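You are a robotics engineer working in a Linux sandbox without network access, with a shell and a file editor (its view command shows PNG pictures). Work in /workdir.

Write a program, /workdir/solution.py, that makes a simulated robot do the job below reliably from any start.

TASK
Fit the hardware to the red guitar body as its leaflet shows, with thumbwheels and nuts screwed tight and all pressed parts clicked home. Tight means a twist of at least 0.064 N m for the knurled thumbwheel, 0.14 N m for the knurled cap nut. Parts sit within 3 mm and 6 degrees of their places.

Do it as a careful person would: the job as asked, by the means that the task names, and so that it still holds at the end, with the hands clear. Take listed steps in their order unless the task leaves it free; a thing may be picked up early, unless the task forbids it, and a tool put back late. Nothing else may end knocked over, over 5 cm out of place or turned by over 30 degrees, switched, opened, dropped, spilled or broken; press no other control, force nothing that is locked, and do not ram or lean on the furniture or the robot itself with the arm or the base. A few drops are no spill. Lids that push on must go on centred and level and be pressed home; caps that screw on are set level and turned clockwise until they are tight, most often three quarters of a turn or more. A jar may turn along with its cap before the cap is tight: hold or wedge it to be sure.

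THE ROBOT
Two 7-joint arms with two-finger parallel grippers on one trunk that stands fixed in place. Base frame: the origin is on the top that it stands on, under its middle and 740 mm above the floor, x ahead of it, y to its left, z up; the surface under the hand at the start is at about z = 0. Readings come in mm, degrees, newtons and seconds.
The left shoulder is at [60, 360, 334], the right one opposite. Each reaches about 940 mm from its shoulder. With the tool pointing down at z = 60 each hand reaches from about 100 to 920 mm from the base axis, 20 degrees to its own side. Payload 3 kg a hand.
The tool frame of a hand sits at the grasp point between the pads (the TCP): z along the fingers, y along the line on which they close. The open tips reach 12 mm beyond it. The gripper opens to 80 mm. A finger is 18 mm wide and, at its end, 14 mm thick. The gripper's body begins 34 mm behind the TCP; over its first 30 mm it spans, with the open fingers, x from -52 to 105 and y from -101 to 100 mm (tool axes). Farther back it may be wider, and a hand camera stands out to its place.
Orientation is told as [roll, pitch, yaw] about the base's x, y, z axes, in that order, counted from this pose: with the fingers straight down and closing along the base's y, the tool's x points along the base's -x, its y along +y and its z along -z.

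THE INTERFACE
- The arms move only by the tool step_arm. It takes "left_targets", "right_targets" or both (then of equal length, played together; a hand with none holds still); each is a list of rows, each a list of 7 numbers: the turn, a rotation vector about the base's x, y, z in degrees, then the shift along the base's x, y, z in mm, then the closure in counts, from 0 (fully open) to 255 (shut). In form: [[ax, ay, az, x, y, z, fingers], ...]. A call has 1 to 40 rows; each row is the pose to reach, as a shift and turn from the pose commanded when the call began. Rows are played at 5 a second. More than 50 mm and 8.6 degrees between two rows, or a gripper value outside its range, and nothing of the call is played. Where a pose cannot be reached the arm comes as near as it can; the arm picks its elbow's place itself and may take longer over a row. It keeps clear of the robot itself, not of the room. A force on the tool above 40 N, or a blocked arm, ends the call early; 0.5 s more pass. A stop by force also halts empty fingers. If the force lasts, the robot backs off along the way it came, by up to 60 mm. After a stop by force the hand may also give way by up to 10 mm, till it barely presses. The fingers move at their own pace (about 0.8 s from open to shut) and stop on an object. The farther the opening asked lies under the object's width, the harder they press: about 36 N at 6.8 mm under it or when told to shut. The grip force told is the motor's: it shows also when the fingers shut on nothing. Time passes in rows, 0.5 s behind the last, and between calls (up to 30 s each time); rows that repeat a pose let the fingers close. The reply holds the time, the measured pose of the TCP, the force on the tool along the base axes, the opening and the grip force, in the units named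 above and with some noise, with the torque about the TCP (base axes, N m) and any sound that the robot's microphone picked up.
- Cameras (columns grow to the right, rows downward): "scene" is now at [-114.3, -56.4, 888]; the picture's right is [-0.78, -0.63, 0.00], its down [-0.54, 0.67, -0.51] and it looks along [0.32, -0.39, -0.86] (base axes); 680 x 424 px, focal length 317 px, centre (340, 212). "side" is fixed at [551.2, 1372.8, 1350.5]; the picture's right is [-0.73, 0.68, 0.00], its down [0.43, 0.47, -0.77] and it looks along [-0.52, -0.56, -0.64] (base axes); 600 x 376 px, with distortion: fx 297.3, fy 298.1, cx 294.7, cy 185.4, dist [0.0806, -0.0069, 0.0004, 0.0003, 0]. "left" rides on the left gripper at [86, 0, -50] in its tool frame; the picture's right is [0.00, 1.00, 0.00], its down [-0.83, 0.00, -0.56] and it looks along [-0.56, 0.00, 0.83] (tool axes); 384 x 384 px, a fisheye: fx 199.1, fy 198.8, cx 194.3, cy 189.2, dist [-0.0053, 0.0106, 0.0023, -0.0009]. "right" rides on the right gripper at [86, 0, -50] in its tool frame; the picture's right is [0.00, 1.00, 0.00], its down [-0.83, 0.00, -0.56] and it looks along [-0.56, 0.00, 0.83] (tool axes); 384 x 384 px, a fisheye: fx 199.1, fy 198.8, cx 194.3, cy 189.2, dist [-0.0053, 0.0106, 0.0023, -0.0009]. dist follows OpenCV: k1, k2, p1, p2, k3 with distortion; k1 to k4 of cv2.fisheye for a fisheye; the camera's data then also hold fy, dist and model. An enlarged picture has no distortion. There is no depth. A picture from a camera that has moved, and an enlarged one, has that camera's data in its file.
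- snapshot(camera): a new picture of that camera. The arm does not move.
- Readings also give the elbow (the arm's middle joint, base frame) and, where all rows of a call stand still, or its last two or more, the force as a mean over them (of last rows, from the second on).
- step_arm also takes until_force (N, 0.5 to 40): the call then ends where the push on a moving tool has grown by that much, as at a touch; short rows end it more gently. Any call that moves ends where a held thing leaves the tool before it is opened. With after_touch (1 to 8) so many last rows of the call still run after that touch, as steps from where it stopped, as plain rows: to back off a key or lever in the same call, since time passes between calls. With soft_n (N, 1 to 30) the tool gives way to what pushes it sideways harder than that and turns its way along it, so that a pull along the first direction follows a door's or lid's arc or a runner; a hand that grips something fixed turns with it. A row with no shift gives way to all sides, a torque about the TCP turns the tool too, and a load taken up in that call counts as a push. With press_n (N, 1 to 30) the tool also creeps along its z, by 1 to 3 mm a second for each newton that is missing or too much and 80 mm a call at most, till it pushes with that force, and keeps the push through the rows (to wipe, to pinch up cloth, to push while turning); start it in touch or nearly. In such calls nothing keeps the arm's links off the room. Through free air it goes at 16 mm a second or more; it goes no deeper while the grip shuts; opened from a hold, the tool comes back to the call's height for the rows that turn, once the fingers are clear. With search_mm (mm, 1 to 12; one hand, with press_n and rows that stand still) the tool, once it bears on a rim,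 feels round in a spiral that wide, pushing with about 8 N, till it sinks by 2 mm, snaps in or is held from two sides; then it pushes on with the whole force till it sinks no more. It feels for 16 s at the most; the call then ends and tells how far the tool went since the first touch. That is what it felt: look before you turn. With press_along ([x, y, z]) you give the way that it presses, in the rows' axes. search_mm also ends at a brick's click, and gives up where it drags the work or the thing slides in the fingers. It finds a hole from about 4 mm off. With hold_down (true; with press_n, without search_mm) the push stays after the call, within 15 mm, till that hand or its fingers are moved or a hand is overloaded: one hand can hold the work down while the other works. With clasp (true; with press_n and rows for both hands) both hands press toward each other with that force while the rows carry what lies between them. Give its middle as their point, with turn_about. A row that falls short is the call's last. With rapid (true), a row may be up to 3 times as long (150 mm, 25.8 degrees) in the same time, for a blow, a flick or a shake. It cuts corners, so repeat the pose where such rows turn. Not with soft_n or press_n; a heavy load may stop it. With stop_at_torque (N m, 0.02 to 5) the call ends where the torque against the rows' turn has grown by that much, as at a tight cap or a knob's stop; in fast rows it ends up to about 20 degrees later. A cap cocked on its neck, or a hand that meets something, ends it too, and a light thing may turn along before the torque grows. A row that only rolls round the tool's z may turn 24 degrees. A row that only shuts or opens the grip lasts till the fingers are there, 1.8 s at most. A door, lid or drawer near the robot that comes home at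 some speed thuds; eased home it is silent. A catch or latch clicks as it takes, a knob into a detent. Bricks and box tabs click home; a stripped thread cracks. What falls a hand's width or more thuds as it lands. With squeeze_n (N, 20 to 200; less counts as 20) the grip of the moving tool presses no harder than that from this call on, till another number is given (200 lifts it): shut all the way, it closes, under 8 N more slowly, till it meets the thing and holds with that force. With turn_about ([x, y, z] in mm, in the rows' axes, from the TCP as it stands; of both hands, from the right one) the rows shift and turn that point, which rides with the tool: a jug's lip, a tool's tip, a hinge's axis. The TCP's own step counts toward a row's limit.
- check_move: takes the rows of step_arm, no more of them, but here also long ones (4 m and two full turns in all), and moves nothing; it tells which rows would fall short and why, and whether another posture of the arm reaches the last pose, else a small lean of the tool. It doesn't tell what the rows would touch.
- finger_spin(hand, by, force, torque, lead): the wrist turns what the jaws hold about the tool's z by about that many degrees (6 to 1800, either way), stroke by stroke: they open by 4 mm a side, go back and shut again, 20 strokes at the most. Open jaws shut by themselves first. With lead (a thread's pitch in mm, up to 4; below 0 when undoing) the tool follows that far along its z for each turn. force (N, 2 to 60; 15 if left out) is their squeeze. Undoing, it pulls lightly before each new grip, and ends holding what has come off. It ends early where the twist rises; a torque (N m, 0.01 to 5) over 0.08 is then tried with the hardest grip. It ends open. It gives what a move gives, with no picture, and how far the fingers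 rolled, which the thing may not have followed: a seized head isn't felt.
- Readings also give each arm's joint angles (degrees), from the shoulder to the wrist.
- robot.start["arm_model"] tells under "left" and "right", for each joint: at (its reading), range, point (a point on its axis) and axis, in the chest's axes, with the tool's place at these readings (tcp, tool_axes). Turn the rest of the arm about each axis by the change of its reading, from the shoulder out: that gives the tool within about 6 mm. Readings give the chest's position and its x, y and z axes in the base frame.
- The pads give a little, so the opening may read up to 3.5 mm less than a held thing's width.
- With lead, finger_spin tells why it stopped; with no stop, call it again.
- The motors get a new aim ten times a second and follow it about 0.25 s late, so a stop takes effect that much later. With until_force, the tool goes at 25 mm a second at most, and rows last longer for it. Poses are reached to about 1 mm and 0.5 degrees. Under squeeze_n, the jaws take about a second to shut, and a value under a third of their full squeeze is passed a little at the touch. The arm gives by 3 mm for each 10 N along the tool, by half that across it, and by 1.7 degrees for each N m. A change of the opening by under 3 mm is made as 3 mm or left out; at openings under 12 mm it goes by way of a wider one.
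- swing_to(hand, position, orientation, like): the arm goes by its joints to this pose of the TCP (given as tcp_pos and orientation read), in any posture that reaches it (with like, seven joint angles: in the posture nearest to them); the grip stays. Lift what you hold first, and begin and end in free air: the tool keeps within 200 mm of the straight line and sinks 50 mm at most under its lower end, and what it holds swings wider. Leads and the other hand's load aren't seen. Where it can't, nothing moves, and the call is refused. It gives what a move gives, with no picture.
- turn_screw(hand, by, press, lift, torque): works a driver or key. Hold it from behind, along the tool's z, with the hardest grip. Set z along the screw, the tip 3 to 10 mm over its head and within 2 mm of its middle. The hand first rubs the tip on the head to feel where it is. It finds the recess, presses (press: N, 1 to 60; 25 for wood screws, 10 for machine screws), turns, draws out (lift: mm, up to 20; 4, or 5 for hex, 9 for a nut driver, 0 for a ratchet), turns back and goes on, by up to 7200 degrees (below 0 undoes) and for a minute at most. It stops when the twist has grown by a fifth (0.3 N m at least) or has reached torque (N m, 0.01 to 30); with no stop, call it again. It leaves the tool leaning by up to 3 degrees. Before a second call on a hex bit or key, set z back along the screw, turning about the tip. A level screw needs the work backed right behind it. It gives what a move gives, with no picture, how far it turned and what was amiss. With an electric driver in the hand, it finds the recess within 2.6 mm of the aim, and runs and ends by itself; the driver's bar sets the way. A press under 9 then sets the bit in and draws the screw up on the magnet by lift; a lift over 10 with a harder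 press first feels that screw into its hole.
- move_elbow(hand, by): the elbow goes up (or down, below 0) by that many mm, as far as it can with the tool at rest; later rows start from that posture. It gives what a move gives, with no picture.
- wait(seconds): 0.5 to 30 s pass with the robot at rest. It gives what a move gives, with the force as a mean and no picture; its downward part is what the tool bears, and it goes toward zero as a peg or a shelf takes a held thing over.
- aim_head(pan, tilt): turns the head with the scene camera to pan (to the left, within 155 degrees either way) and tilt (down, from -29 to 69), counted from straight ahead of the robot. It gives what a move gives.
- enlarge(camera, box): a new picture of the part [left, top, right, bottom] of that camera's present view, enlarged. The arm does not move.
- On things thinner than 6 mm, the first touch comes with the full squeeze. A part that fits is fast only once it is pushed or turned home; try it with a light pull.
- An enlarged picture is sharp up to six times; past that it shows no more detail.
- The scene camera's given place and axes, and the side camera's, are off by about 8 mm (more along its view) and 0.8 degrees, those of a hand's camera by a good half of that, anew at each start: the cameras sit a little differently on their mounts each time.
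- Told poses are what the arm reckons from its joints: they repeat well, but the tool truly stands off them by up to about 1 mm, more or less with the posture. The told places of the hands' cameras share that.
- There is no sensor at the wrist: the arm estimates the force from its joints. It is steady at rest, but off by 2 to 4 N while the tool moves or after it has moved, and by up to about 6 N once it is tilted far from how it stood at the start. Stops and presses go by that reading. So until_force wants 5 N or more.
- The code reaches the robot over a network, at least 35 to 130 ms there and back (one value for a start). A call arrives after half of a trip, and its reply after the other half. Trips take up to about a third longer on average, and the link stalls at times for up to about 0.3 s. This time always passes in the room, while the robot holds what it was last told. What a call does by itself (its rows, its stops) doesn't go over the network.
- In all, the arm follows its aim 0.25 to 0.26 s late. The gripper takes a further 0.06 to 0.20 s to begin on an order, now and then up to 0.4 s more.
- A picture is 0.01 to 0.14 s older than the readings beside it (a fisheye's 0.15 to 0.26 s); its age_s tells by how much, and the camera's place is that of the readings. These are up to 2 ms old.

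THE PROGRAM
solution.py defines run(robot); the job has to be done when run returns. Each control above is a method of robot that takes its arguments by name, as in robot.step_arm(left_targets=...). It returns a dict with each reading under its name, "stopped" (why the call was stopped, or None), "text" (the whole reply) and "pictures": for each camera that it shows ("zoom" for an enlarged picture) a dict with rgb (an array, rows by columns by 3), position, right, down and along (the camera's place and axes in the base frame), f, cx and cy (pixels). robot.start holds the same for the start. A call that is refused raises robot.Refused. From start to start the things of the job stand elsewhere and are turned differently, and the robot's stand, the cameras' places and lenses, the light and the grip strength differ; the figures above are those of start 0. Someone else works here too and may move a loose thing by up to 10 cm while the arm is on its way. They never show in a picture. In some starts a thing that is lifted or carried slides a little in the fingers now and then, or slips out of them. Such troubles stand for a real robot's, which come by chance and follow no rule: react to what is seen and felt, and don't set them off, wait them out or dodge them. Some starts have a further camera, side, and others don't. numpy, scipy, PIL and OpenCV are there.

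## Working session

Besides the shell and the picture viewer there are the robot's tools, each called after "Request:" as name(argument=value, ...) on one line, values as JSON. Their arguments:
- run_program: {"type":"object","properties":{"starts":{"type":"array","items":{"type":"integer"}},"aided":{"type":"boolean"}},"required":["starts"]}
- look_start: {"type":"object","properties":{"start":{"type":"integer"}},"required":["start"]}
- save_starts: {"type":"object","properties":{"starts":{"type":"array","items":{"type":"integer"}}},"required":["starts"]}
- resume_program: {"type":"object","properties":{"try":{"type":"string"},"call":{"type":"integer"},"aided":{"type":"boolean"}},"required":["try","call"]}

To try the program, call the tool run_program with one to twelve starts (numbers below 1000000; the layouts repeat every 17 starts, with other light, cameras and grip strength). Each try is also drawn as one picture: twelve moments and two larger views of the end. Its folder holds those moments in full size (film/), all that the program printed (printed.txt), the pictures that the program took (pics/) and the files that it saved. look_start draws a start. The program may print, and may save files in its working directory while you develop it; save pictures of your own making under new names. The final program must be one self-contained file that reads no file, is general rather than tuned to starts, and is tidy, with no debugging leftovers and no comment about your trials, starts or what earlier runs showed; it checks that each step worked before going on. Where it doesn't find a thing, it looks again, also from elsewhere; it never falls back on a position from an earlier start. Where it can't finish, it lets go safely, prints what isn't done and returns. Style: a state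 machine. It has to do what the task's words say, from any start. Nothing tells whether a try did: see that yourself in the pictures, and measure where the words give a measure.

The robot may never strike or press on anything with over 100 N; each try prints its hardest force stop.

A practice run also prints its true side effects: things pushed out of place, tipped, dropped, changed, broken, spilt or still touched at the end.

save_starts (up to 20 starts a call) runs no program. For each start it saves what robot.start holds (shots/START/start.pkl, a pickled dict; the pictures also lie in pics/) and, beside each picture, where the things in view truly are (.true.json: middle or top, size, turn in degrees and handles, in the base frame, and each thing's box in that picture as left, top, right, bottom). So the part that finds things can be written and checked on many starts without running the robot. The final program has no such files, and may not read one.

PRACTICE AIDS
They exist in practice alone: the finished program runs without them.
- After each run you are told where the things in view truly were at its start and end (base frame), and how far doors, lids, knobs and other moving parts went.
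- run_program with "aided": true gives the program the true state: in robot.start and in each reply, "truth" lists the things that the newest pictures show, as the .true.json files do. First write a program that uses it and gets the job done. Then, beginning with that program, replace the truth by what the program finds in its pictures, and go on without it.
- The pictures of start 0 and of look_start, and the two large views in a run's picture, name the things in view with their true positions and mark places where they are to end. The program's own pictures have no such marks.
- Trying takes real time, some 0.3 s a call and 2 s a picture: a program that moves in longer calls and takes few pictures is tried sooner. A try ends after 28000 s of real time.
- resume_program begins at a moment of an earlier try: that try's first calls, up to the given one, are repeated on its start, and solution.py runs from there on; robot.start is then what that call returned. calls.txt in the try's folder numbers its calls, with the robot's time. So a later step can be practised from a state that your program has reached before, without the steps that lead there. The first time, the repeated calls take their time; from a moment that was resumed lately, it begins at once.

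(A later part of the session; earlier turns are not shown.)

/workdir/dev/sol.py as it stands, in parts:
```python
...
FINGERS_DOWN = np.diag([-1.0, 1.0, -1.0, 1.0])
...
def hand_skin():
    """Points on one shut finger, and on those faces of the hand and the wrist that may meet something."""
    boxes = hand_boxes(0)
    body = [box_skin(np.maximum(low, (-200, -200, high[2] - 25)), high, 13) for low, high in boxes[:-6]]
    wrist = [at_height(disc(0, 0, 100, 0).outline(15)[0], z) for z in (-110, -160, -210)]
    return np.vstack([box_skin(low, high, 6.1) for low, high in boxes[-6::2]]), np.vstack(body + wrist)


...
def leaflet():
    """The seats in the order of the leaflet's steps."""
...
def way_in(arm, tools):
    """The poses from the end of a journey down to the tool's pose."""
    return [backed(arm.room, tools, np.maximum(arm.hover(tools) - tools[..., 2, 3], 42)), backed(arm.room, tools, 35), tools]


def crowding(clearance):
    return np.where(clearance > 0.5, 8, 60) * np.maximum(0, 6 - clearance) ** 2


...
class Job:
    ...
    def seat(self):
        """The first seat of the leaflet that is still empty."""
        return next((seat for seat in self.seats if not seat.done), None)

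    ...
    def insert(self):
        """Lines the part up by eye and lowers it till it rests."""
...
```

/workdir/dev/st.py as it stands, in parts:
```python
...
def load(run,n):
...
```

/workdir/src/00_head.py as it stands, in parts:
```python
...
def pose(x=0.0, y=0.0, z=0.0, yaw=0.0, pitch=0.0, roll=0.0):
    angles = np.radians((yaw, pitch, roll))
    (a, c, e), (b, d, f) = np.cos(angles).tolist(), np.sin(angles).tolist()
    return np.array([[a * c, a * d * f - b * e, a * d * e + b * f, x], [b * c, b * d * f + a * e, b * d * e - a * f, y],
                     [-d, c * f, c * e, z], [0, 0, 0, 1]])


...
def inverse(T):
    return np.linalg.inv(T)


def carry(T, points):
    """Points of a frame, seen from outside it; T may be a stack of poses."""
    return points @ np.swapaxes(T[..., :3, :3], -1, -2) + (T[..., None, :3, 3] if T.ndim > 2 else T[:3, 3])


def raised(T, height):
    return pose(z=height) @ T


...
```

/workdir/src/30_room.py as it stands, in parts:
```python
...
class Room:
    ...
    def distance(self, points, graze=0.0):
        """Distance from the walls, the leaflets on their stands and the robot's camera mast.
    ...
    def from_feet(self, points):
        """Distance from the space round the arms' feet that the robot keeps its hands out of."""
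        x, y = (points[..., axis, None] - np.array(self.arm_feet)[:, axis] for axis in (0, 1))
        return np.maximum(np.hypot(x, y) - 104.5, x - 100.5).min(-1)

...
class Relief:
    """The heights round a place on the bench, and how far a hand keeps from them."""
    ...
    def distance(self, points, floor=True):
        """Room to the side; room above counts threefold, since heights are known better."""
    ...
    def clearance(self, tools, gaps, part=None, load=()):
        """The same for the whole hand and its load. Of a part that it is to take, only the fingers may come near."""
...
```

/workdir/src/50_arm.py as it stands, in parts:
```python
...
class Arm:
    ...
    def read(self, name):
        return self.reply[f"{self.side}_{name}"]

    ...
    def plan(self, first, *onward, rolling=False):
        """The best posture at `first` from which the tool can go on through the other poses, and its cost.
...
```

```bash
cd /workdir && cat > dev/t42.py <<'EOF'
import sys; sys.path.insert(0,'/workdir/dev')
from st import *
import time
job=load('037_start208',1330); room=job.room; seat=job.seat; print(seat.kind.name); job.part=[p for p in room.loose if p.kind is seat.kind][0]
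print(job.arm.joints, room.guitar[:3,3])
for s in job.seats[9:]:
    x,y,yaw,gap=s.press; spot=room.guitar@s.pose@pose(x,y,s.kind.height,yaw=yaw)
    print(s.kind.name, spot[:3,3].round(), np.linalg.norm(spot[:2,3]-job.arm.foot).round())
    for slant in (0,10,-10,14,-14,20,-20,26,-26):
        res=[]
        for yaw in range(0,360,180 if gap else 30):
            tool=spot @ pose(yaw=yaw, pitch=slant) @ pose(x=-9 * np.sign(slant), z=12) @ FINGERS_DOWN
            c=crowding(Relief(room, tool[:3, 3], job.part).clearance(raised(tool[None], 1), gap))[0]
            q,e=job.arm.plan(*way_in(job.arm,tool))
            if q is not None: res.append((c+e,c,e,yaw,q))
        if res:
            r=min(res,key=lambda r:r[0]); print('   ',slant,'%.0f %.0f %.0f'%r[:3],r[3],r[4].round())
    if s is job.seats[14]: break
EOF
python3 dev/t42.py; cat dev/st.py; sed -n 95,175p src/25_parts.py
```

```text
pickguard
[  0. -45.   0.  95.   0.  90.   0.] [ 329.98 -446.51   50.  ]
pickguard [ 265. -367.   58.] 205.0
    0 405 175 230 0 [-84.  10.  91. 159. 154. -24.  31.]
    10 2809 2614 196 0 [ 40.  -8. -32. 164. 157. -14.  29.]
    -10 67304 67107 197 180 [  40.   -8.  -32.  164.  157.  -14. -151.]
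    26 2852 2614 238 180 [-63. -35.  75. 167.  39.  61. -31.]
    -26 2894 2614 281 0 [  56.  -28.  -67.  168.  -33.   57. -157.]
pickup ring [ 330. -447.   57.] 284.0
    0 260 104 156 0 [  26.   13.  -51.  147. -158.  -27.   47.]
    10 252 104 148 0 [  1.   8.  -6. 148. 158. -25. 105.]
    -10 216 104 112 180 [ -4.   8.  -1. 148. 156. -25. -73.]
    14 270 104 167 180 [-84. -38.  75. 168.  69.  56.  19.]
    -14 213 104 109 180 [ -2.   8.   3. 150. 145. -26. -57.]
    20 206 104 102 180 [-19. -13.  -3. 171.  32.  34.  39.]
    -20 208 104 104 0 [ -19.  -13.   -3.  171.   32.   34. -141.]
    26 187 104 83 180 [-22. -11.  -4. 168.  36.  40.  33.]
    -26 189 104 85 0 [ -22.  -11.   -4.  168.   36.   40. -147.]
pickup ring [ 330. -359.   57.] 270.0
    0 274 104 170 0 [  51.   12.  -58.  149. -157.  -26.   63.]
    10 227 104 124 180 [ -10.    8.   -3.  149. -157.  -27. -123.]
    -10 227 104 123 0 [ -10.    8.   -3.  149. -157.  -27.   57.]
    14 236 104 132 180 [ -17.    9.    1.  149. -151.  -28. -133.]
    -14 235 104 131 0 [ -17.    9.    1.  149. -151.  -28.   47.]
    20 267 104 163 180 [ -35.   12.   13.  149. -148.  -31. -141.]
    -20 266 104 162 0 [ -35.   12.   13.  149. -148.  -31.   39.]
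    26 282 104 178 180 [-73. -40.  73. 170.  77.  67.  23.]
    -26 283 104 180 0 [ -73.  -40.   73.  170.   77.   67. -157.]
toggle switch [ 419. -300.   72.] 364.0
    0 32 0 32 0 [  5.  -5.   4. 163.   1.  23.   9.]
    10 29 0 29 0 [  8.  -4.   2. 157.   3.  36.   7.]
    -10 32 0 32 180 [   8.   -4.    2.  157.    3.   36. -173.]
    14 40 0 40 30 [ 19.  -2.  -9. 155.  -8.  41. -13.]
    -14 42 0 42 120 [  11.   -4.   -3.  159.   24.   33. -133.]
    20 37 0 37 330 [ 11.  -0.  -5. 152.  16.  46.  23.]
    -20 50 0 50 90 [   3.   -5.    5.  161.   45.   29. -123.]
    26 28 0 28 0 [  9.   4.  -1. 145.   4.  56.   5.]
    -26 43 0 43 120 [  -2.   -1.    5.  154.   34.   45. -145.]
output jack [ 287. -589.   61.] 323.0
    0 124 0 124 300 [-45.  -9.   0. 170.   0.  19.  15.]
    10 60 0 60 300 [-43.  -8.  -2. 165.   4.  33.  11.]
    -10 63 0 63 120 [ -43.   -8.   -2.  165.    4.   33. -169.]
    14 48 0 48 330 [-41.  -6.  -3. 162.  -6.  38.  -9.]
    -14 52 0 52 150 [ -41.   -6.   -3.  162.   -6.   38. -189.]
    20 51 0 51 300 [-33.  -3. -14. 158.   5.  45.   9.]
    -20 54 0 54 120 [ -33.   -3.  -14.  158.    5.   45. -171.]
    26 52 0 52 0 [-32.  -2.  -7. 156. -22.  48. -21.]
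    -26 66 0 66 180 [ -32.   -2.   -7.  156.  -22.   48. -201.]
control panel [ 238. -512.   68.] 234.0
    0 185 0 185 0 [  34.   11.  -81.  155. -155.  -26.  -69.]
    10 168 0 168 0 [ -67.   -2.   13.  159. -153.  -19.  -79.]
    -10 169 0 169 180 [ -67.   -2.   13.  159. -153.  -19.  101.]
    14 190 0 190 0 [ 30. -17. -68. 161. 154. -16. -13.]
    -14 192 0 192 180 [  30.  -17.  -68.  161.  154.  -16. -193.]
    20 193 0 193 180 [-96. -83.  91. 167.  70.  86. -81.]
    -20 194 0 194 0 [-96. -83.  91. 167.  70.  86.  99.]
    26 164 0 164 180 [-98. -77.  92. 164.  62.  82. -77.]
    -26 164 0 164 0 [-98. -77.  92. 164.  62.  82. 103.]
# load a saved state of a run as a Job with a stand-in robot
import sys,pickle,glob,re
sys.path.insert(0,'/workdir/dev')
from sol import *
import sol
np.set_printoptions(suppress=True,linewidth=200,precision=2)
class R: pass
def load(run,n):
    fs=sorted(glob.glob('/workdir/runs/%s/s[0-9]*.pkl'%run)); f=[f for f in fs if int(f[-8:-4])<=n][-1]
    d=pickle.load(open(f,'rb')); N=int(re.search(r'start(\d+)',run).group(1))
    r=R(); r.start=pickle.load(open('/workdir/shots/%d/start.pkl'%(N%17),'rb')); job=Job(r)
    room=d['room']; job.room=room; job.seats=d['seats']; job.chores=d['chores']; job.part=d['part']; job.strikes=d['strikes']; job.surveys=d['surveys']
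    kinds={k.name:k for k in vars(sol).values() if isinstance(k,Kind)}
    room.__dict__.setdefault('decoys',[])
    for p in room.parts+job.seats+job.chores+[job.part]*bool(job.part)+room.decoys:
        if isinstance(p.kind,Tipped): p.kind.upright=kinds[p.kind.name]
        else: p.kind=kinds[p.kind.name]
    for a,e,c in zip(job.arms,d['errors'],d['cal']):
        a.room=room; a.error=e; a.calibrated=c; a.rest=np.array(Arm.PARKED[a.side],float); a.reply=dict(r.start); a.reply[a.side+'_joint angles']=a.rest
    return job
        """The kind itself, and the other ways in which it can lie on a level floor."""
        return [self, *(Tipped(self, pose(roll=roll)) for roll in self.rolls)]

    def turns(self, step=10):
        return range(0, 360, self.symmetry or step)

    @property
    def height(self):
        return max(block.top for block in self.shape.blocks + self.shape.marks)

    @property
    def body(self):
        return max(self.shape.blocks, key=lambda block: block.length * block.width)

    @cached_property
    def probes(self):
        """Points on the part that have its colour."""
        rim, normals = self.body.outline()
        return at_height(rim - min(2.2, self.body.width / 12) * normals, self.body.top)

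    @cached_property
    def rim(self):
        return self.body.outline(1)

    @property
    def radius(self):
        return max(self.body.length, self.body.width) / 2

    def skin(self, spacing, levels=2):
        """Points round the part's body, at several heights."""
        return np.vstack([at_height(self.body.outline(spacing)[0], z) for z in np.linspace(0, self.height, levels)])

    def distance(self, points):
        """Room to the side of the part or, counted threefold, above it."""
        return np.maximum(self.body.distance(points), 3 * (points[..., 2] - self.height))

    @cached_property
    def main_edges(self):
        """The edges that mark the part from high above, and that lie at about one height."""
        points, tangents = self.shape.edges(1e4 * UP)
        main = (np.abs(points[:, 2] - self.body.top - 1.5) < 3) | (self is not self.upright)
        return points[main], tangents[main]


class Tipped(Kind):
    """A kind of part as it lies when it is turned by `tip`, in a frame that is level again."""

    def __init__(self, kind, tip):
        shape = Shape(kind.shape.blocks, kind.shape.marks + kind.hidden)
        low, high = (bound(carry(tip, shape.corners), 0) for bound in (np.min, np.max))
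        lie, over = pose(*-(low + high)[:2] / 2, -low[2]) @ tip, lean(tip) > 175
        box = Block(0, 0, *(high - low)[:2], min(kind.body.corner if over else 2, *(high - low)[:2] / 2), 0, (high - low)[2])
        grips = [grip if kind.symmetry else replace(grip, frame=pose(yaw=90)) for grip in kind.grips
                 if grip.pivot or grip.length or lean(tip) < 30]
        super().__init__(kind.name, kind.colour, TippedShape(box, shape, lie), kind.symmetry if over else 360,
                         [grip.tipped(lie) for grip in grips if abs((lie @ grip.frame)[2, 1]) < 0.45])
        self.upright, self.lie = kind, lie
        rim, body = kind.body.outline()[0], kind.body
        spots = carry(lie, np.r_[kind.probes, at_height(kind.probes[:, :2], body.foot), at_height(rim, (body.foot + body.top) / 2)])
        self.probes = spots[~self.shape.hides(spots, 1e4 * UP)]


def form_of(kind, T):
    """The form in which a part of a kind lies when it has the pose T, and that form's level pose."""
    if kind.symmetry:
        yaw, tip = heading(T), pose(yaw=-heading(T)) @ pose(*-T[:3, 3]) @ T
    else:
        yaw, tip = np.degrees(np.arctan2(T[0, 2], -T[1, 2])), pose(roll=lean(T))
    if kind.symmetry == 180 and tip[2, 1] < 0:
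        yaw, tip = yaw + 180, pose(yaw=180) @ tip @ pose(yaw=180)
    form = next((form for form in kind.forms if lean(tip @ inverse(form.lie)) < max(3, 90 / kind.radius)), None)
    form, middle = form or Tipped(kind, tip), kind.height / 2 * UP
    return form, pose(*carry(T, middle), yaw=yaw) @ pose(*-carry(form.lie, middle))


def holes(spacing, diameter, z, y=0.0):
    return [disc(side * spacing / 2, y, diameter, z) for side in (-1, 1)]


def pickup(name, colour):
    poles = [disc(x, y, 4.6, 20.6) for x in (-25, 25) for y in (-9, 9)]
```

```bash
cd /workdir && sed -n 1,95p src/25_parts.py; sed -n 175,270p src/25_parts.py
```

```text
# ---------------------------------------------------------------------------------- the kit

# The guitar's frame lies on its top, in the middle of the bridge pickup's cavity, with y toward the neck.
GUITAR_TOP = 50.0
OFF_THE_BENCH = 26.0    # what stands higher is on the guitar
CAVITY_FLOORS = (38, 38, 33, 29)
GUITAR_OUTLINE = np.array([
    (-114, -154), (-85, -166), (-43, -177), (-24, -178), (20, -178), (51, -175), (74, -168), (108, -154), (127, -138),
    (142, -117), (150, -91), (151, -72), (148, -53), (138, -23), (113, 22), (108, 40), (105, 57), (107, 80), (115, 103),
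    (121, 132), (123, 149), (122, 167), (109, 200), (98, 214), (81, 222), (68, 216), (62, 205), (56, 179), (50, 170),
    (42, 165), (34, 179), (25, 184), (0, 187), (-25, 184), (-35, 178), (-43, 152), (-50, 148), (-60, 149), (-75, 168),
    (-85, 177), (-97, 179), (-116, 159), (-120, 140), (-121, 114), (-119, 96), (-111, 65), (-111, 46), (-119, 13),
    (-144, -35), (-151, -65), (-152, -83), (-149, -101), (-141, -123), (-131, -138)], float)
GUITAR_CAVITIES = [patch(0, 0, 71.4, 39.4, 0), patch(0, 88, 71.4, 39.4, 0), patch(-78, 78, 27.9, 49.9, 0),
                   patch(-92, -66, 26.9, 141.6, 0), disc(88, 147, 17.4, 0), disc(-42, -142.8, 14.3, 0)]
GUITAR_FIXTURES = Shape(
    [block for x in (-1, 1) for block in (disc(37 * x, -44, 11, 0, 3.2), disc(37 * x, -44, 4, 3.2, 21),
                                          disc(41 * x, -90, 6, 0, 23.3), disc(41 * x, 0, 3, 0, 5.6),
                                          disc(41 * x, 88, 3, 0, 5.6), disc(-92, -66 + 78.5 * x, 3, 0, 3.5))]
    + [block for x, y in ((-65.7, 120), (-64.9, 39)) for block in (disc(x, y, 13, 0, 5), disc(x, y, 3.5, 5, 10))]
    + [disc(x, y, 22, -50, -21) for x, y in ((-122.5, 55), (116, 66), (1.5, -189.5), (0, 198.5))])
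GUARD_OUTLINE = (
    (51.3, 17.9), (48.9, 22.1), (45.3, 25.1), (41.2, 26.9), (34.9, 27.8), (26.5, 27.1), (3.5, 23.5), (-22.1, 21.9),
    (-29.3, 20.8), (-35.7, 18.7), (-40.9, 15.2), (-44.5, 10.9), (-47.3, 6.2), (-49.8, 0.6), (-51.9, -6.2),
    (-53.4, -12.8), (-53.3, -17.5), (-51.6, -21.1), (-47.9, -23.6), (-40.4, -25.3), (-30, -25.9), (3.7, -25.3),
    (33.2, -27.7), (42, -27.2), (47.8, -25.2), (52.2, -20.1), (54.3, -12.8), (54.7, -5.1), (54.4, 3.2), (53, 12.7))
POTS = (-57, -19, 19, 57)
SADDLES = np.arange(-2.5, 3)


@dataclass
class Grip:
    """Two faces of a part that the pads can take, `width` apart; on a round part their `length` is 0.

    To fit the part, the fingertips go to the height `tips`, up to `near` mm from the faces' middle.
    A grip without that height serves only to move the part. About a `pivot` grip the part can be turned over.
    """
    width: float
    length: float
    foot: float
    top: float
    tips: float = None
    near: float = 0.0
    frame: np.ndarray = field(default_factory=pose)
    pivot: bool = False

    @cached_property
    def face(self):
        """Points midway between the two faces."""
        return np.array([(x, 0, z) for x in np.linspace(-0.5, 0.5, 1 + int(self.length / 3)) * self.length
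                         for z in np.linspace(self.foot, self.top, 5)])

    def tipped(self, lie):
        """The grip as it offers itself on a part that lies in the pose `lie`."""
        frame = lie @ self.frame
        along = unit(np.cross(frame[:3, 1], UP))
        frame[:3, 0], frame[:3, 2] = along, np.cross(along, frame[:3, 1])
        frame[:3, 3] = carry(lie @ self.frame, self.face.mean(0))
        face = carry(inverse(frame) @ lie @ self.frame, self.face)
        top = face[:, 2].max()
        grip = Grip(self.width, np.ptp(face[:, 0]), min(-top, top - 9), top, frame=frame, pivot=self.pivot)
        grip.face = face
        return grip


# Colours as they differ from the mat's, on the scale of View.tones: lightness, red over green, green over blue.
STEEL, BLACK, GOLD, CREAM = (0.5, 0.21, -0.05), (-0.4, 0.16, -0.08), (0.1, 0.38, 0.56), (0.5, 0.23, 0.02)
WHITE, NAVY, ORANGE, GLARE = (0.7, 0.2, -0.12), (-0.2, 0.02, -0.28), (-0.1, 0.63, 0.84), (0.6, 0.15, 0.1)


@dataclass(eq=False)
class Kind:
    """A kind of part. It looks the same after each turn by `symmetry` degrees; 0 stands for a round part.

    It is laid out at the height `rest`. A fingertip can drag it by its `crown`.
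    After a fall it may lie turned about its x axis by one of its `rolls`, and show its `hidden` marks.
    """
    name: str
    colour: tuple
    shape: Shape
    symmetry: int
    grips: list
    rest: float = 0.0
    crown: Block = None
    rolls: tuple = ()
    hidden: list = field(default_factory=list)

    def __post_init__(self):
        self.upright, self.lie = self, pose()

    @cached_property
    def forms(self):
        """The kind itself, and the other ways in which it can lie on a level floor."""
    poles = [disc(x, y, 4.6, 20.6) for x in (-25, 25) for y in (-9, 9)]
    return Kind(name, colour, Shape([Block(0, 0, 70, 38, 2, 0, 19.6)], poles), 180,
                [Grip(38, 66, 0, 19.6, 13.5, 10), Grip(70, 34, 0, 19.6, frame=pose(yaw=90), pivot=True)],
                crown=patch(0, 0, 68, 36, 19.6), rolls=(90, 180))


TAILPIECE = Kind("tailpiece", GOLD, Shape([Block(0, 0, 102, 19.2, 9.6, 0, 13)], holes(82, 6.5, 13)), 180,
                 [Grip(19, 82, 0, 13, 2, 12), Grip(13, 70, -9.6, 9.6, frame=pose(z=6.5, roll=90))],
                 crown=patch(0, 0, 94, 17, 13), rolls=(90,), hidden=holes(82, 6.5, 0))
THUMBWHEEL = Kind("thumbwheel", STEEL, Shape([disc(0, 0, 21, 0, 7)], [disc(0, 0, 5.4, 7)]), 0,
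                  [Grip(21, 0, 0, 7, 1.5, pivot=True)], rolls=(90,), hidden=[disc(0, 0, 5.4, 0)])
BRIDGE = Kind("bridge", STEEL, Shape(
    [Block(0, 0, 88.4, 15.2, 7.6, 0, 11)] + [Block(10.4 * k, -0.7 * k, 8.5, 4, 0, 14.4, 14.5) for k in SADDLES],
    holes(74, 4.7, 11) + [patch(10.4 * k, 0, 9.2, 11.5, 11) for k in SADDLES]), 180,
    [Grip(15, 73, 0, 11, 2, 9), Grip(14.5, 50, -3.5, 3.5, frame=pose(z=7.2, roll=90))],
    crown=patch(0, 0, 82, 13, 11), rolls=(90, 180), hidden=holes(74, 4.7, 0))
CAP_NUT = Kind("cap nut", GOLD, Shape([disc(0, 0, 17.4, 0, 13.4)]), 0, [Grip(17.5, 0, 0, 13, 3, pivot=True)],
               crown=disc(0, 0, 10, 15.2), rolls=(90, 180), hidden=[disc(0, 0, 6.3, 0), disc(0, 0, 14, 15.2)])
BATTERY = Kind("battery", NAVY, Shape([Block(-1.75, 0, 45, 26, 2, 0, 16.6)], [patch(13.35, 0, 10.8, 22.6, 17)]), 360,
               [Grip(26.5, 42, 0, 17, 11, 6), Grip(48.5, 25, 0, 17, frame=pose(yaw=90), pivot=True)],
               crown=patch(-2, 0, 43, 24, 17), rolls=(90, -90, 180))
BLACK_PICKUP, GOLD_PICKUP = pickup("black pickup", BLACK), pickup("gold pickup", GOLD)
PICKGUARD = Kind("pickguard", WHITE,
                 Shape([Plate(0, 0, 106, 50, 15, 0, 3, np.array(GUARD_OUTLINE))], holes(81, 4.3, 3, -13)), 360,
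                 [Grip(48, 6, -3, 3, -2.5, frame=pose(-16, -1.7, yaw=2), pivot=True)],
                 rest=14, rolls=(180,), hidden=holes(81, 4.3, 0, -13))
RING = Kind("pickup ring", CREAM,
            Shape([Block(0, 0, 92, 48, 3, 0, 7)], holes(82, 3.7, 7) + [patch(0, 0, 71.5, 39.4, 7)]), 180,
            [Grip(4.3, 20, 0, 7, 3, frame=pose(y=side * 21.85)) for side in (1, -1)], rest=14)
SWITCH = Kind("toggle switch", CREAM,
              Shape([disc(0, 0, 16, 0, 14), disc(0, 0, 32, 14, 16), disc(0, 0, 15, 16, 25), disc(0, 0, 4, 25, 36)]), 0,
              [Grip(15.5, 0, 16, 25, 17), Grip(4, 0, 25, 36), Grip(32, 0, 14, 16, pivot=True)], rolls=(60, 125))
JACK = Kind("output jack", GOLD,
            Shape([disc(0, 0, 13, 0, 14), disc(0, 0, 30, 14, 16), disc(0, 0, 15.7, 16, 25.2)], [disc(0, 0, 5.6, 25.2)]), 0,
            [Grip(16, 0, 16, 25.2, 17), Grip(30, 0, 14, 16, pivot=True)], rolls=(59, 128, 180))
PANEL = Kind("control panel", STEEL, Shape(
    [Block(0, 0, 170.6, 34.4, 17.2, 12, 14.2)] + [block for x in POTS for block in (
        disc(x, 0, 23, 0, 12), disc(x, 0, 11.5, 14.2, 16.7), disc(x, 0, 5.3, 16.7, 29.5))], holes(157, 3.4, 14.2)), 180,
    [Grip(43.3, 0, 16.7, 29.5, 17.5, frame=pose(yaw=90)), Grip(34, 90, 4, 14.2)], rolls=(65, 133))
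SWITCH_CAP = Kind("switch cap", ORANGE, Shape([disc(0, 0, 10.7, 0, 12.5)], [disc(0, 0, 5, 18)]), 0,
                  [Grip(10.7, 0, 0, 12.5, 4, pivot=True)], rest=22, rolls=(90,), hidden=[disc(0, 0, 4.4, 0)])
KNOB = Kind("knob", BLACK, Shape([disc(0, 0, 19.6, 0, 14)], [disc(0, 0, 12.2, 18.2)]), 0, [Grip(20, 0, 0, 15, 4, pivot=True)],
            crown=disc(0, 0, 12.2, 18.2), rolls=(90, 180), hidden=[disc(0, 0, 6, 0)])


@dataclass(eq=False)
class Part:
    """A part that has been seen, with its pose in the base frame. It is `sighted` once it was seen from close above."""
    kind: Kind
    pose: np.ndarray
    score: float = 0.0
    sighted: bool = False
    fitted: bool = False
    tries: int = 0


@dataclass(eq=False)
class Seat:
    """A part's place in the guitar's frame, and how the part goes in.

    Counted from the seated height, the part meets its posts or its hole at `entry` and first rests at `catch`.
    It is screwed down to `torque`, or it snaps home under the fingertips at `press`: their x, y, yaw and opening.
    """
    step: int
    kind: Kind
    pose: np.ndarray
    entry: float
    catch: float = 0.0
    torque: float = 0.0
    press: tuple = None
    done: bool = False


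def leaflet():
    """The seats in the order of the leaflet's steps."""
    middle = (0, 0, 0, 0)
    return [Seat(2, TAILPIECE, pose(0, -90), 23.3),
            *(Seat(2, THUMBWHEEL, pose(x, -44, 3.2), 17.8, 3.3, torque=0.09) for x in (37, -37)),
            Seat(3, BRIDGE, pose(0, -44, 10.2), 10.8),
            *(Seat(3, CAP_NUT, pose(x, -90, 13), 10.3, 6.4, torque=0.19) for x in (41, -41)),
            Seat(4, BATTERY, pose(-78, 78, -15.6, yaw=-90), 15.6, 5.3),
            Seat(4, BLACK_PICKUP, pose(0, 0, -11), 11),
            Seat(4, GOLD_PICKUP, pose(0, 88, -11), 11),
            Seat(5, PICKGUARD, pose(-78.3, 79.4, 5, yaw=90.55), 5, 1.8, press=(0, -13, 90, 44)),
            Seat(5, RING, pose(0, 0), 8.6, 5.8, press=(0, 0, 90, 74)),
            Seat(5, RING, pose(0, 88), 8.6, 5.8, press=(0, 0, 90, 74)),
            Seat(6, SWITCH, pose(88, 147, -14), 14, 1.5, press=middle),
            Seat(6, JACK, pose(-42, -142.8, -14), 14, 1.5, press=middle),
            Seat(6, PANEL, pose(-92, -66, -12, yaw=90), 12, 1.2, press=(0, 0, 90, 30)),
            Seat(7, SWITCH_CAP, pose(88, 147, 11), 12, 2, press=middle),
            *(Seat(7, KNOB, pose(-92, -66 + y, 4.7), 12.8, 1.6, press=middle) for y in POTS)]
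```

```bash
cd /workdir && cat src/30_room.py; sed -n 1,98p src/10_kin.py | grep -n "def \|BALLS" 
```

```text
# ---------------------------------------------------------------------------------- the room

class Room:
    """The workstation round the guitar: its walls, its two leaflets and all that lies on the bench."""

    BENCH_EDGE, WALL_AHEAD, WALL_RIGHT = -435, 369, -454   # in the guitar's frame
    LEAFLETS = ((165.5, -189, 233, 56.5, 345), (79, 499, 1050, 0, 320))   # front, from y, to y, foot, top

    def __init__(self):
        self.guitar = None
        self.parts = []
        self.clutter = []
        self.arm_feet = []
        self.decoys = []         # sightings that turned out to be something else
        self.tried = []          # where a part lay, and the tool pose that was tried on it there

    @property
    def loose(self):
        return [part for part in self.parts if not part.fitted]

    @property
    def guitar_outline(self):
        return carry(self.guitar, at_height(GUITAR_OUTLINE, 0))

    def distance(self, points, graze=0.0):
        """Distance from the walls, the leaflets on their stands and the robot's camera mast.

        The leaflets' card needs less of a margin than the rest, by `graze`.
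        """
        d = np.hypot(points[..., 0] + 15, points[..., 1]) - 65
        if self.guitar is None:
            return d
        x, y, z = np.moveaxis(carry(inverse(self.guitar), points) + (0, 0, GUITAR_TOP), -1, 0)
        d = np.minimum(d, np.minimum(self.WALL_AHEAD - x, y - self.WALL_RIGHT))
        for front, first, last, foot, top in self.LEAFLETS:
            before, beside = (front - x) * 0.866 + (z - foot) * 0.5, np.maximum(first - y, y - last)
            sheet = np.maximum(np.maximum(before, np.maximum(foot - z, z - top)), beside + np.clip(-before - 12, 0, 60))
            stand = np.maximum(np.maximum(front - x - 0.5, beside - 9.5), 3 * (z - foot))
            d = np.minimum(d, np.minimum(sheet + graze, stand))
        return d

    def from_feet(self, points):
        """Distance from the space round the arms' feet that the robot keeps its hands out of."""
        x, y = (points[..., axis, None] - np.array(self.arm_feet)[:, axis] for axis in (0, 1))
        return np.maximum(np.hypot(x, y) - 104.5, x - 100.5).min(-1)

    def trespass(self, tool):
        """By how much the hand's body reaches into that space."""
        return max(0, -self.from_feet(carry(tool, hand_skin()[1])).min())

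    def is_free(self, grid, floor, foot_radius=75):
        """Which cells of a plan lie where a part can stand at that height: on the guitar's top, or off it."""
        outline = self.guitar_outline[:, 1::-1] - grid[0, 0, 1::-1]
        cell = grid[1, 0, 0] - grid[0, 0, 0]
        guitar = cv2.fillPoly(np.zeros(grid.shape[:2], np.uint8), [np.round(outline / cell).astype(np.int32)], 1)
        local = carry(inverse(self.guitar), grid)
        free = (guitar == (floor > OFF_THE_BENCH)) & (self.distance(grid) > 0) & (local[..., 0] > self.BENCH_EDGE)
        for x, y in self.arm_feet:
            free &= np.hypot(grid[..., 0] - x, grid[..., 1] - y) > foot_radius
        for peg in GUITAR_FIXTURES.blocks[-4:]:
            free &= peg.distance(local) > 3
        return free

    def solids(self, without=None):
        """The upper outlines of all that is known on the bench, in the order in which they cover one another."""
        outlines = []
        for outline in self.clutter:
            bears = without and without.pose[2, 3] > 3 and encloses(outline, without.pose)
            outlines.append(np.minimum(outline, (np.inf, np.inf, without.pose[2, 3])) if bears else outline)
        for shape, T in [(GUITAR_FIXTURES, self.guitar)] + [(p.kind.shape, p.pose) for p in self.parts if p is not without]:
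            outlines += [carry(T, at_height(rim, block.top)) for block, rim, _ in shape.outlines]
        outlines.sort(key=lambda outline: outline[:, 2].max())
        lower = sum(outline[:, 2].max() < GUITAR_TOP for outline in outlines)
        cavities = [carry(self.guitar, at_height(cavity.outline()[0], floor - GUITAR_TOP))
                    for cavity, floor in zip(GUITAR_CAVITIES, CAVITY_FLOORS)]
        return outlines[:lower] + [self.guitar_outline] + cavities + outlines[lower:]


class Relief:
    """The heights round a place on the bench, and how far a hand keeps from them."""

    SIZE = 660

    def __init__(self, room, centre, without=None, cell=0.6):
        self.room, self.cell, self.corner = room, cell, centre[:2] - self.SIZE * cell / 2
        heights = np.zeros((self.SIZE, self.SIZE), np.float32)
        for solid in room.solids(without):
            cv2.fillPoly(heights, [np.round((solid[:, 1::-1] - self.corner[::-1]) / self.cell).astype(np.int32)],
                         np.ceil(2 * solid[:, 2].max() - 0.1) / 2)
        self.levels = []
        for level in np.unique(heights[heights > 0]):
            solid = (heights >= level).astype(np.uint8)
            outside, inside = (cv2.distanceTransform(mask, cv2.DIST_L2, 5) for mask in (1 - solid, solid))
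            self.levels.append((level, ((outside - inside) * self.cell).ravel()))

    def distance(self, points, floor=True):
        """Room to the side; room above counts threefold, since heights are known better."""
        cells = np.clip(np.round((points[..., :2] - self.corner) / self.cell).astype(int), 0, self.SIZE - 1)
        cells = cells[..., 0] * self.SIZE + cells[..., 1]
        d = np.minimum(self.room.distance(points, graze=4), 8 * points[..., 2] - 3 if floor else np.inf)
        d = np.minimum(d, self.room.from_feet(points) + 20)
        for level, sideways in self.levels:
            d = np.minimum(d, np.maximum(sideways[cells], 3 * (points[..., 2] - level)))
        return d

    def finger_clearance(self, tools, gaps):
        """How far the fingers keep from everything, for each of a stack of tool poses and their openings."""
        finger = hand_skin()[0] + np.multiply.outer(gaps, (0, 0.5, 0))[..., None, :]
        return np.minimum(*(self.distance(carry(tools, finger * (1, side, 1))).min(1) for side in (1, -1)))

    def clearance(self, tools, gaps, part=None, load=()):
        """The same for the whole hand and its load. Of a part that it is to take, only the fingers may come near."""
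        body = carry(tools, hand_skin()[1])
        free = np.minimum(self.distance(body), 4 * self.room.from_feet(body))
        if part:
            free = np.minimum(free, part.kind.distance(carry(inverse(part.pose), body)))
        if len(load):
            free = np.c_[free, self.distance(carry(tools, load)) - 1]
        return np.minimum(free.min(1), self.finger_clearance(tools, gaps))
13:    BALLS = np.array([
21:    def __init__(self, start, side):
30:    def frames(self, q):
41:    def balls(self, frames):
42:        T = frames[:, self.BALLS[:, 0].astype(int)]
43:        return np.einsum("nkij,kj->nki", T[..., :3, :3], self.BALLS[:, 1:4]) + T[..., :3, 3]
45:    def room_to_limits(self, q):
48:    def reach(self, tools):
56:    def postures(self, T, step=2.0):
87:    def follow(self, q, T, rounds=6):
```

```bash
cd /workdir && cat > dev/t43.py <<'EOF'
import sys; sys.path.insert(0,'/workdir/dev')
from st import *
job=load('037_start208',1330); room=job.room; seat=job.seat; job.part=[p for p in room.loose if p.kind is seat.kind][0]
s=seat; x,y,yaw,gap=s.press; spot=room.guitar@s.pose@pose(x,y,s.kind.height,yaw=yaw)
for slant in (0,6,10,-10,26):
  for yaw in (0,180):
    tool=raised(spot @ pose(yaw=yaw, pitch=slant) @ pose(x=-9 * np.sign(slant), z=12) @ FINGERS_DOWN,1)
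    r=Relief(room,tool[:3,3],job.part); finger = hand_skin()[0] + (0,gap/2,0)
    P=np.r_[carry(tool,finger),carry(tool,finger*(1,-1,1))]; d=r.distance(P); k=d.argmin(); B=carry(tool,hand_skin()[1])
    print(slant,yaw,'finger %.1f'%d[k],carry(inverse(room.guitar),P[k]).round(1),'body %.1f feet %.1f'%(r.distance(B).min(),room.from_feet(B).min()), 'tip z',P[:,2].min().round(1))
EOF
python3 dev/t43.py; grep -n "def hand_skin" -A14 src/*.py; grep -n "def hand_boxes" -A14 src/*.py
```

```text
0 0 finger 1.3 [-68.7 121.3   9. ] body 72.2 feet 52.2 tip z 59.0
0 180 finger 1.3 [-68.7 121.3   9. ] body 19.2 feet -0.8 tip z 59.0
6 0 finger -0.6 [-64.9  37.7   9. ] body 60.8 feet 40.8 tip z 59.0
6 180 finger -0.6 [-65.7 121.4   9. ] body 18.1 feet -1.9 tip z 59.0
10 0 finger -0.6 [-64.9  37.7   9. ] body 45.9 feet 25.9 tip z 59.0
10 180 finger -0.6 [-65.7 121.4   9. ] body 24.1 feet 4.1 tip z 59.0
-10 0 finger -0.6 [-64.9  37.7   9. ] body 74.0 feet 54.0 tip z 59.0
-10 180 finger -0.6 [-65.7 121.4   9. ] body 13.1 feet -6.9 tip z 59.0
26 0 finger -0.6 [-64.9  37.7   9. ] body -9.4 feet -29.4 tip z 59.0
26 180 finger -0.6 [-65.7 121.4   9. ] body 52.4 feet 32.4 tip z 59.0
src/20_shape.py:95:def hand_skin():
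src/20_shape.py-96-    """Points on one shut finger, and on those faces of the hand and the wrist that may meet something."""
src/20_shape.py-97-    boxes = hand_boxes(0)
src/20_shape.py-98-    body = [box_skin(np.maximum(low, (-200, -200, high[2] - 25)), high, 13) for low, high in boxes[:-6]]
src/20_shape.py-99-    wrist = [at_height(disc(0, 0, 100, 0).outline(15)[0], z) for z in (-110, -160, -210)]
src/20_shape.py-100-    return np.vstack([box_skin(low, high, 6.1) for low, high in boxes[-6::2]]), np.vstack(body + wrist)
src/20_shape.py-101-
src/20_shape.py-102-
src/20_shape.py-103-@dataclass
src/20_shape.py-104-class Shape:
src/20_shape.py-105-    """A rigid thing: solid blocks, and marks (holes, dots) on them. Its origin lies under its middle."""
src/20_shape.py-106-    blocks: list
src/20_shape.py-107-    marks: list = field(default_factory=list)
src/20_shape.py-108-
src/20_shape.py-109-    def __post_init__(self):
src/20_shape.py:84:def hand_boxes(gap):
src/20_shape.py-85-    """The gripper's body, its camera and, last, its fingers, as boxes in the tool frame."""
src/20_shape.py-86-    boxes = [((-14, -93, -40), (14, 93, -34)), ((-20, -102, -160), (20, 102, -40)), ((-32, -45, -115), (32, 45, -75)),
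src/20_shape.py-87-             ((-52, -18, -90), (-20, 18, -45)), ((20, -14, -100), (105, 14, -58)), ((72, -14, -85), (95, 14, -48.7))]
src/20_shape.py-88-    for half_width, inner, outer, back, front in ((9, 0, 14.5, -6, 12), (9, 8, 20, -14, -6), (10, 10, 27, -34, -14)):
src/20_shape.py-89-        boxes.append(((-half_width, gap / 2 + inner, back), (half_width, gap / 2 + outer, front)))
src/20_shape.py-90-        boxes.append(((-half_width, -gap / 2 - outer, back), (half_width, -gap / 2 - inner, front)))
src/20_shape.py-91-    return np.array(boxes, float)
src/20_shape.py-92-
src/20_shape.py-93-
src/20_shape.py-94-@cache
src/20_shape.py-95-def hand_skin():
src/20_shape.py-96-    """Points on one shut finger, and on those faces of the hand and the wrist that may meet something."""
src/20_shape.py-97-    boxes = hand_boxes(0)
src/20_shape.py-98-    body = [box_skin(np.maximum(low, (-200, -200, high[2] - 25)), high, 13) for low, high in boxes[:-6]]
```

```bash
cd /workdir && python3 - <<'EOF'
import re
s=open('dev/st.py').read()
s=s.replace("    for a,e,c in zip(","    fresh=leaflet()\n    for f,o in zip(fresh,job.seats): f.done=o.done\n    job.seats=fresh\n    for a,e,c in zip(")
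open('dev/st.py','w').write(s)
EOF
python3 dev/t42.py | head -8; python3 dev/t41.py
```

```text
pickguard
[  0. -45.   0.  95.   0.  90.   0.] [ 329.98 -446.51   50.  ]
pickguard [ 265. -367.   58.] 205.0
    0 302 72 230 0 [-84.  10.  91. 159. 154. -24.  31.]
    10 299 104 196 0 [ 40.  -8. -32. 164. 157. -14.  29.]
    -10 67304 67107 197 180 [  40.   -8.  -32.  164.  157.  -14. -151.]
    26 342 104 238 180 [-63. -35.  75. 167.  39.  61. -31.]
    -26 384 104 281 0 [  56.  -28.  -67.  168.  -33.   57. -157.]
pickguard
pickguard [-84.  10.  91. 159. 154. -24.  31.] 0.0 0.0
pickup ring [  26.   13.  -51.  147. -158.  -27.   47.] 0.0 0.0
pickup ring [  51.   12.  -58.  149. -157.  -26.   63.] 0.0 0.0
toggle switch [  5.  -5.   4. 163.   1.  23.   9.] 0.0 0.0
output jack [-41.  -6.  -3. 162.  -6.  38.  -9.] 14.0 0.0
control panel [  34.   11.  -81.  155. -155.  -26.  -69.] 0.0 0.0
switch cap [  6.  -7.   4. 163.   1.  24.   9.] 0.0 0.0
knob [   7.   11.  -63.  148. -158.  -28.  -15.] 0.0 0.0
knob [-14.   3. -10. 156. 148. -26. -55.] 14.0 0.0
knob [  5.   1. -21. 159. 149. -27. -47.] 14.0 0.0
knob [ 51. -11. -72. 160. 155. -25.  63.] 0.0 0.0
```

```bash
cd /workdir && cat dev/sl.sh; grep -v "^      #" runs/037_start208/log.txt | awk '/pickguard at/{f=1} f' | cut -c1-150 | grep -v "CHOOSE\|RELEASE\|CARRY\|PICK \|INSERT" | head -120
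```

```text
#!/bin/bash
# short log: one line per seat; smooth seats are squeezed
python3 - "$@" <<'P'
import sys,re
def out(line):
    if '<<' in line or 'SEEK' in line or 'NUDGE' in line or '@' in re.sub(r'(SIGHT|SET_DOWN|PRESS)@\d+','',line): print(line[:900])
    elif ' OK' in line: print('  ok',line.split()[0],re.sub(r' \[.*','',line.split(' ',1)[1])[-14:],line[line.index(' OK')+3:],end=';')
    else: print('  rel',re.sub(r'(SIGHT|SET_DOWN)@\d+ ?','',line),end=';')
for d in sys.argv[1:]:
    print('\n=====',d); line=''
    for l in open('/workdir/runs/%s/log.txt'%d):
        l=l.rstrip()
        m=re.match(r'  \[(\d+) (\d+)s cpu\d+\] (\w+) ?(.*)',l)
        if m:
            n,t,s,x=m.groups()
            if s=='CHOOSE': 
                if ' ' in line and not re.search(r'SIGHT@\d+$',line): out(line); line=''
                line=line or '%s/%ss'%(n,t)
            elif s=='LOCATE': line+=' '+re.sub(r' +',' ',re.sub(r' q\[.*','',x).replace(' at ',' ').replace('. ',' ').replace('.]',']')).replace('[ ','[')
            elif s=='STROKE': line+=' @%s'%n+re.sub(r' +',' ',x.replace('. ',' ').replace('.]',']')).replace('[ ','[')
            elif s in('SNAP','SCREW','RELEASE'): line+=' %s:%s'%(s[:3],x.replace(' snapped=False','').replace(' snapped=True','!'))
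            elif s in('SIGHT','SEEK','SURVEY','RECOVER','SET_DOWN','NUDGE','PRESS','FINISH'): line+=' %s@%s'%(s,n)
        elif l.startswith('      #') or l.startswith('   stock'): pass
        elif l.startswith('Step'): line+=' OK'+l[l.index('fitted')+6:] if 'fitted' in l else l
        else: line+=' <<%s>>'%re.sub(r'; the commanded.*|stopped (in row \d+ )?\(\w+ hand\): ','',l)[:160]
    print(line)
P
  [1328 2398s cpu138] LOCATE pickguard at [ 447. -115.   14.] right c56 square tilt0 q[  3.   9.  26. 146.  -9.  26. -71.]
  [1374 2450s cpu139] PRESS 
  [1388 2468s cpu139] CHECK 
The pickguard is not home yet (+2.7 mm, 1.09).
  [1394 2474s cpu139] PRESS 
  [1409 2492s cpu140] CHECK 
The pickguard is not home yet (+2.7 mm, 1.10).
  [1415 2497s cpu140] PRESS 
  [1425 2511s cpu140] CHECK 
The pickguard is not home yet (+2.5 mm, 1.08).
  [1431 2516s cpu141] SIGHT pickguard [ 252.  -366.8   55. ]
  [1437 2524s cpu141] SEEK pickguard [ 252.  -366.8   55. ]
  [1453 2546s cpu149] SURVEY 
   stock: ring(343,-101,14)1.17 ring(365,-182,14)1.12 jack(224,-663,0)0.98 panel(193,-823,0)0.91 knob(323,-706,0)0.91 knob(601,-85,0)0.91 knob(364,-82
The pickguard has not been found.
  [1533 2653s cpu168] SURVEY 
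   stock: ring(343,-101,14)1.14 ring(365,-182,14)1.07 jack(224,-663,0)1.04 panel(192,-823,0)0.99 knob(364,-828,0)0.97 knob(602,-86,0)0.95 switc(580,-7
The pickguard has not been found.
  [1607 2766s cpu189] SURVEY 
   stock: ring(365,-182,14)1.14 ring(343,-101,14)1.11 jack(224,-662,0)1.02 panel(192,-823,0)0.94 knob(323,-706,0)0.84 switc(579,-766,0)0.84 knob(492,-
The pickguard has not been found.
SKIPPING pickguard []
  [1689 2883s cpu203] LOCATE pickup ring at [ 365. -182.   14.] right c27 square tilt0 q[ 25.  -4.   9. 164.   2.  20.  17.]
  [1725 2934s cpu204] PRESS 
  [1741 2956s cpu204] CHECK 
Step 5: the pickup ring is fitted (+0.2 mm, 1.27).
  [1747 2961s cpu205] LOCATE pickup ring at [ 343. -101.   14.] right c57 square tilt0 q[   0.   -2.   41.  161.    5.   21. -159.]
  [1788 3008s cpu206] PRESS 
  [1799 3025s cpu206] CHECK 
Step 5: the pickup ring is fitted (+0.2 mm, 1.27).
  [1805 3031s cpu207] LOCATE toggle switch at [ 579. -766.    0.] right c120 square tilt0 q[-79.  48.  48.  99. -43.  53. -63.]
  [1843 3078s cpu208] SNAP h0.7 snapped=False
  [1848 3085s cpu208] CHECK 
Step 6: the toggle switch is fitted (+0.1 mm, 0.59).
  [1854 3090s cpu210] LOCATE output jack at [ 224. -662.    0.] right c50 square tilt0 q[-43.  -6. -21. 166.  -7.  20. -97.]
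  [1890 3130s cpu211] SNAP h3.8 snapped=False
  [1895 3138s cpu211] CHECK 
Step 6: the output jack is fitted (+0.2 mm, 0.67).
  [1901 3143s cpu211] LOCATE control panel at [ 192. -823.    0.] right c46 square tilt0 q[-70.  12.  -4. 141.   2.  27.  15.]
  [1943 3200s cpu213] RECOVER 
  [1956 3219s cpu213] RECOVER 
  [1957 3221s cpu213] RECOVER 
  [1957 3221s cpu213] SET_DOWN 
  [1968 3238s cpu214] LOCATE control panel at [ 120. -707.    0.] right c56 square tilt0 q[-39.  -7. -45. 165. -13.  21.  19.]
  [2002 3277s cpu216] SNAP h1.0 snapped=False
  [2008 3288s cpu216] CHECK 
Step 6: the control panel is fitted (-0.1 mm, 0.80).
  [2014 3293s cpu218] LOCATE switch cap at [ 424. -753.   22.] right c67 square tilt0 q[-38.  18.  -9. 130.   5.  31.  89.]
  [2055 3341s cpu219] SNAP h-0.3 snapped=True
  [2057 3343s cpu219] CHECK 
Step 7: the switch cap is fitted (-0.6 mm, 0.73).
  [2063 3348s cpu220] LOCATE knob at [601. -86.   0.] right c29 square tilt0 q[ 27.  27.   0. 115.  -0.  38.  27.]
  [2103 3396s cpu221] SNAP h1.0 snapped=False
  [2108 3403s cpu221] CHECK 
Step 7: the knob is fitted (+0.3 mm, 0.86).
  [2114 3409s cpu223] LOCATE knob at [ 492. -720.    0.] right c57 square tilt0 q[-37.  22.  -3. 125.   2.  34.  39.]
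  [2155 3457s cpu225] SNAP h1.4 snapped=False
  [2160 3466s cpu225] CHECK 
Step 7: the knob is fitted (+0.2 mm, 0.90).
  [2166 3471s cpu226] LOCATE knob at [ 323. -706.    0.] right c63 square tilt0 q[-21.   7. -31. 150.   9.  24.  -9.]
  [2205 3519s cpu228] SNAP h1.0 snapped=False
  [2210 3528s cpu228] CHECK 
Step 7: the knob is fitted (+0.7 mm, 0.86).
  [2216 3533s cpu229] LOCATE knob at [ 364. -828.    0.] right c76 square tilt0 q[-53.  21.  -4. 126.   3.  33.  11.]
  [2252 3577s cpu230] SNAP h1.1 snapped=True
  [2254 3579s cpu230] CHECK 
Step 7: the knob is fitted (+0.7 mm, 0.71).
  [2260 3585s cpu231] FINISH 
All the hardware is fitted.
```

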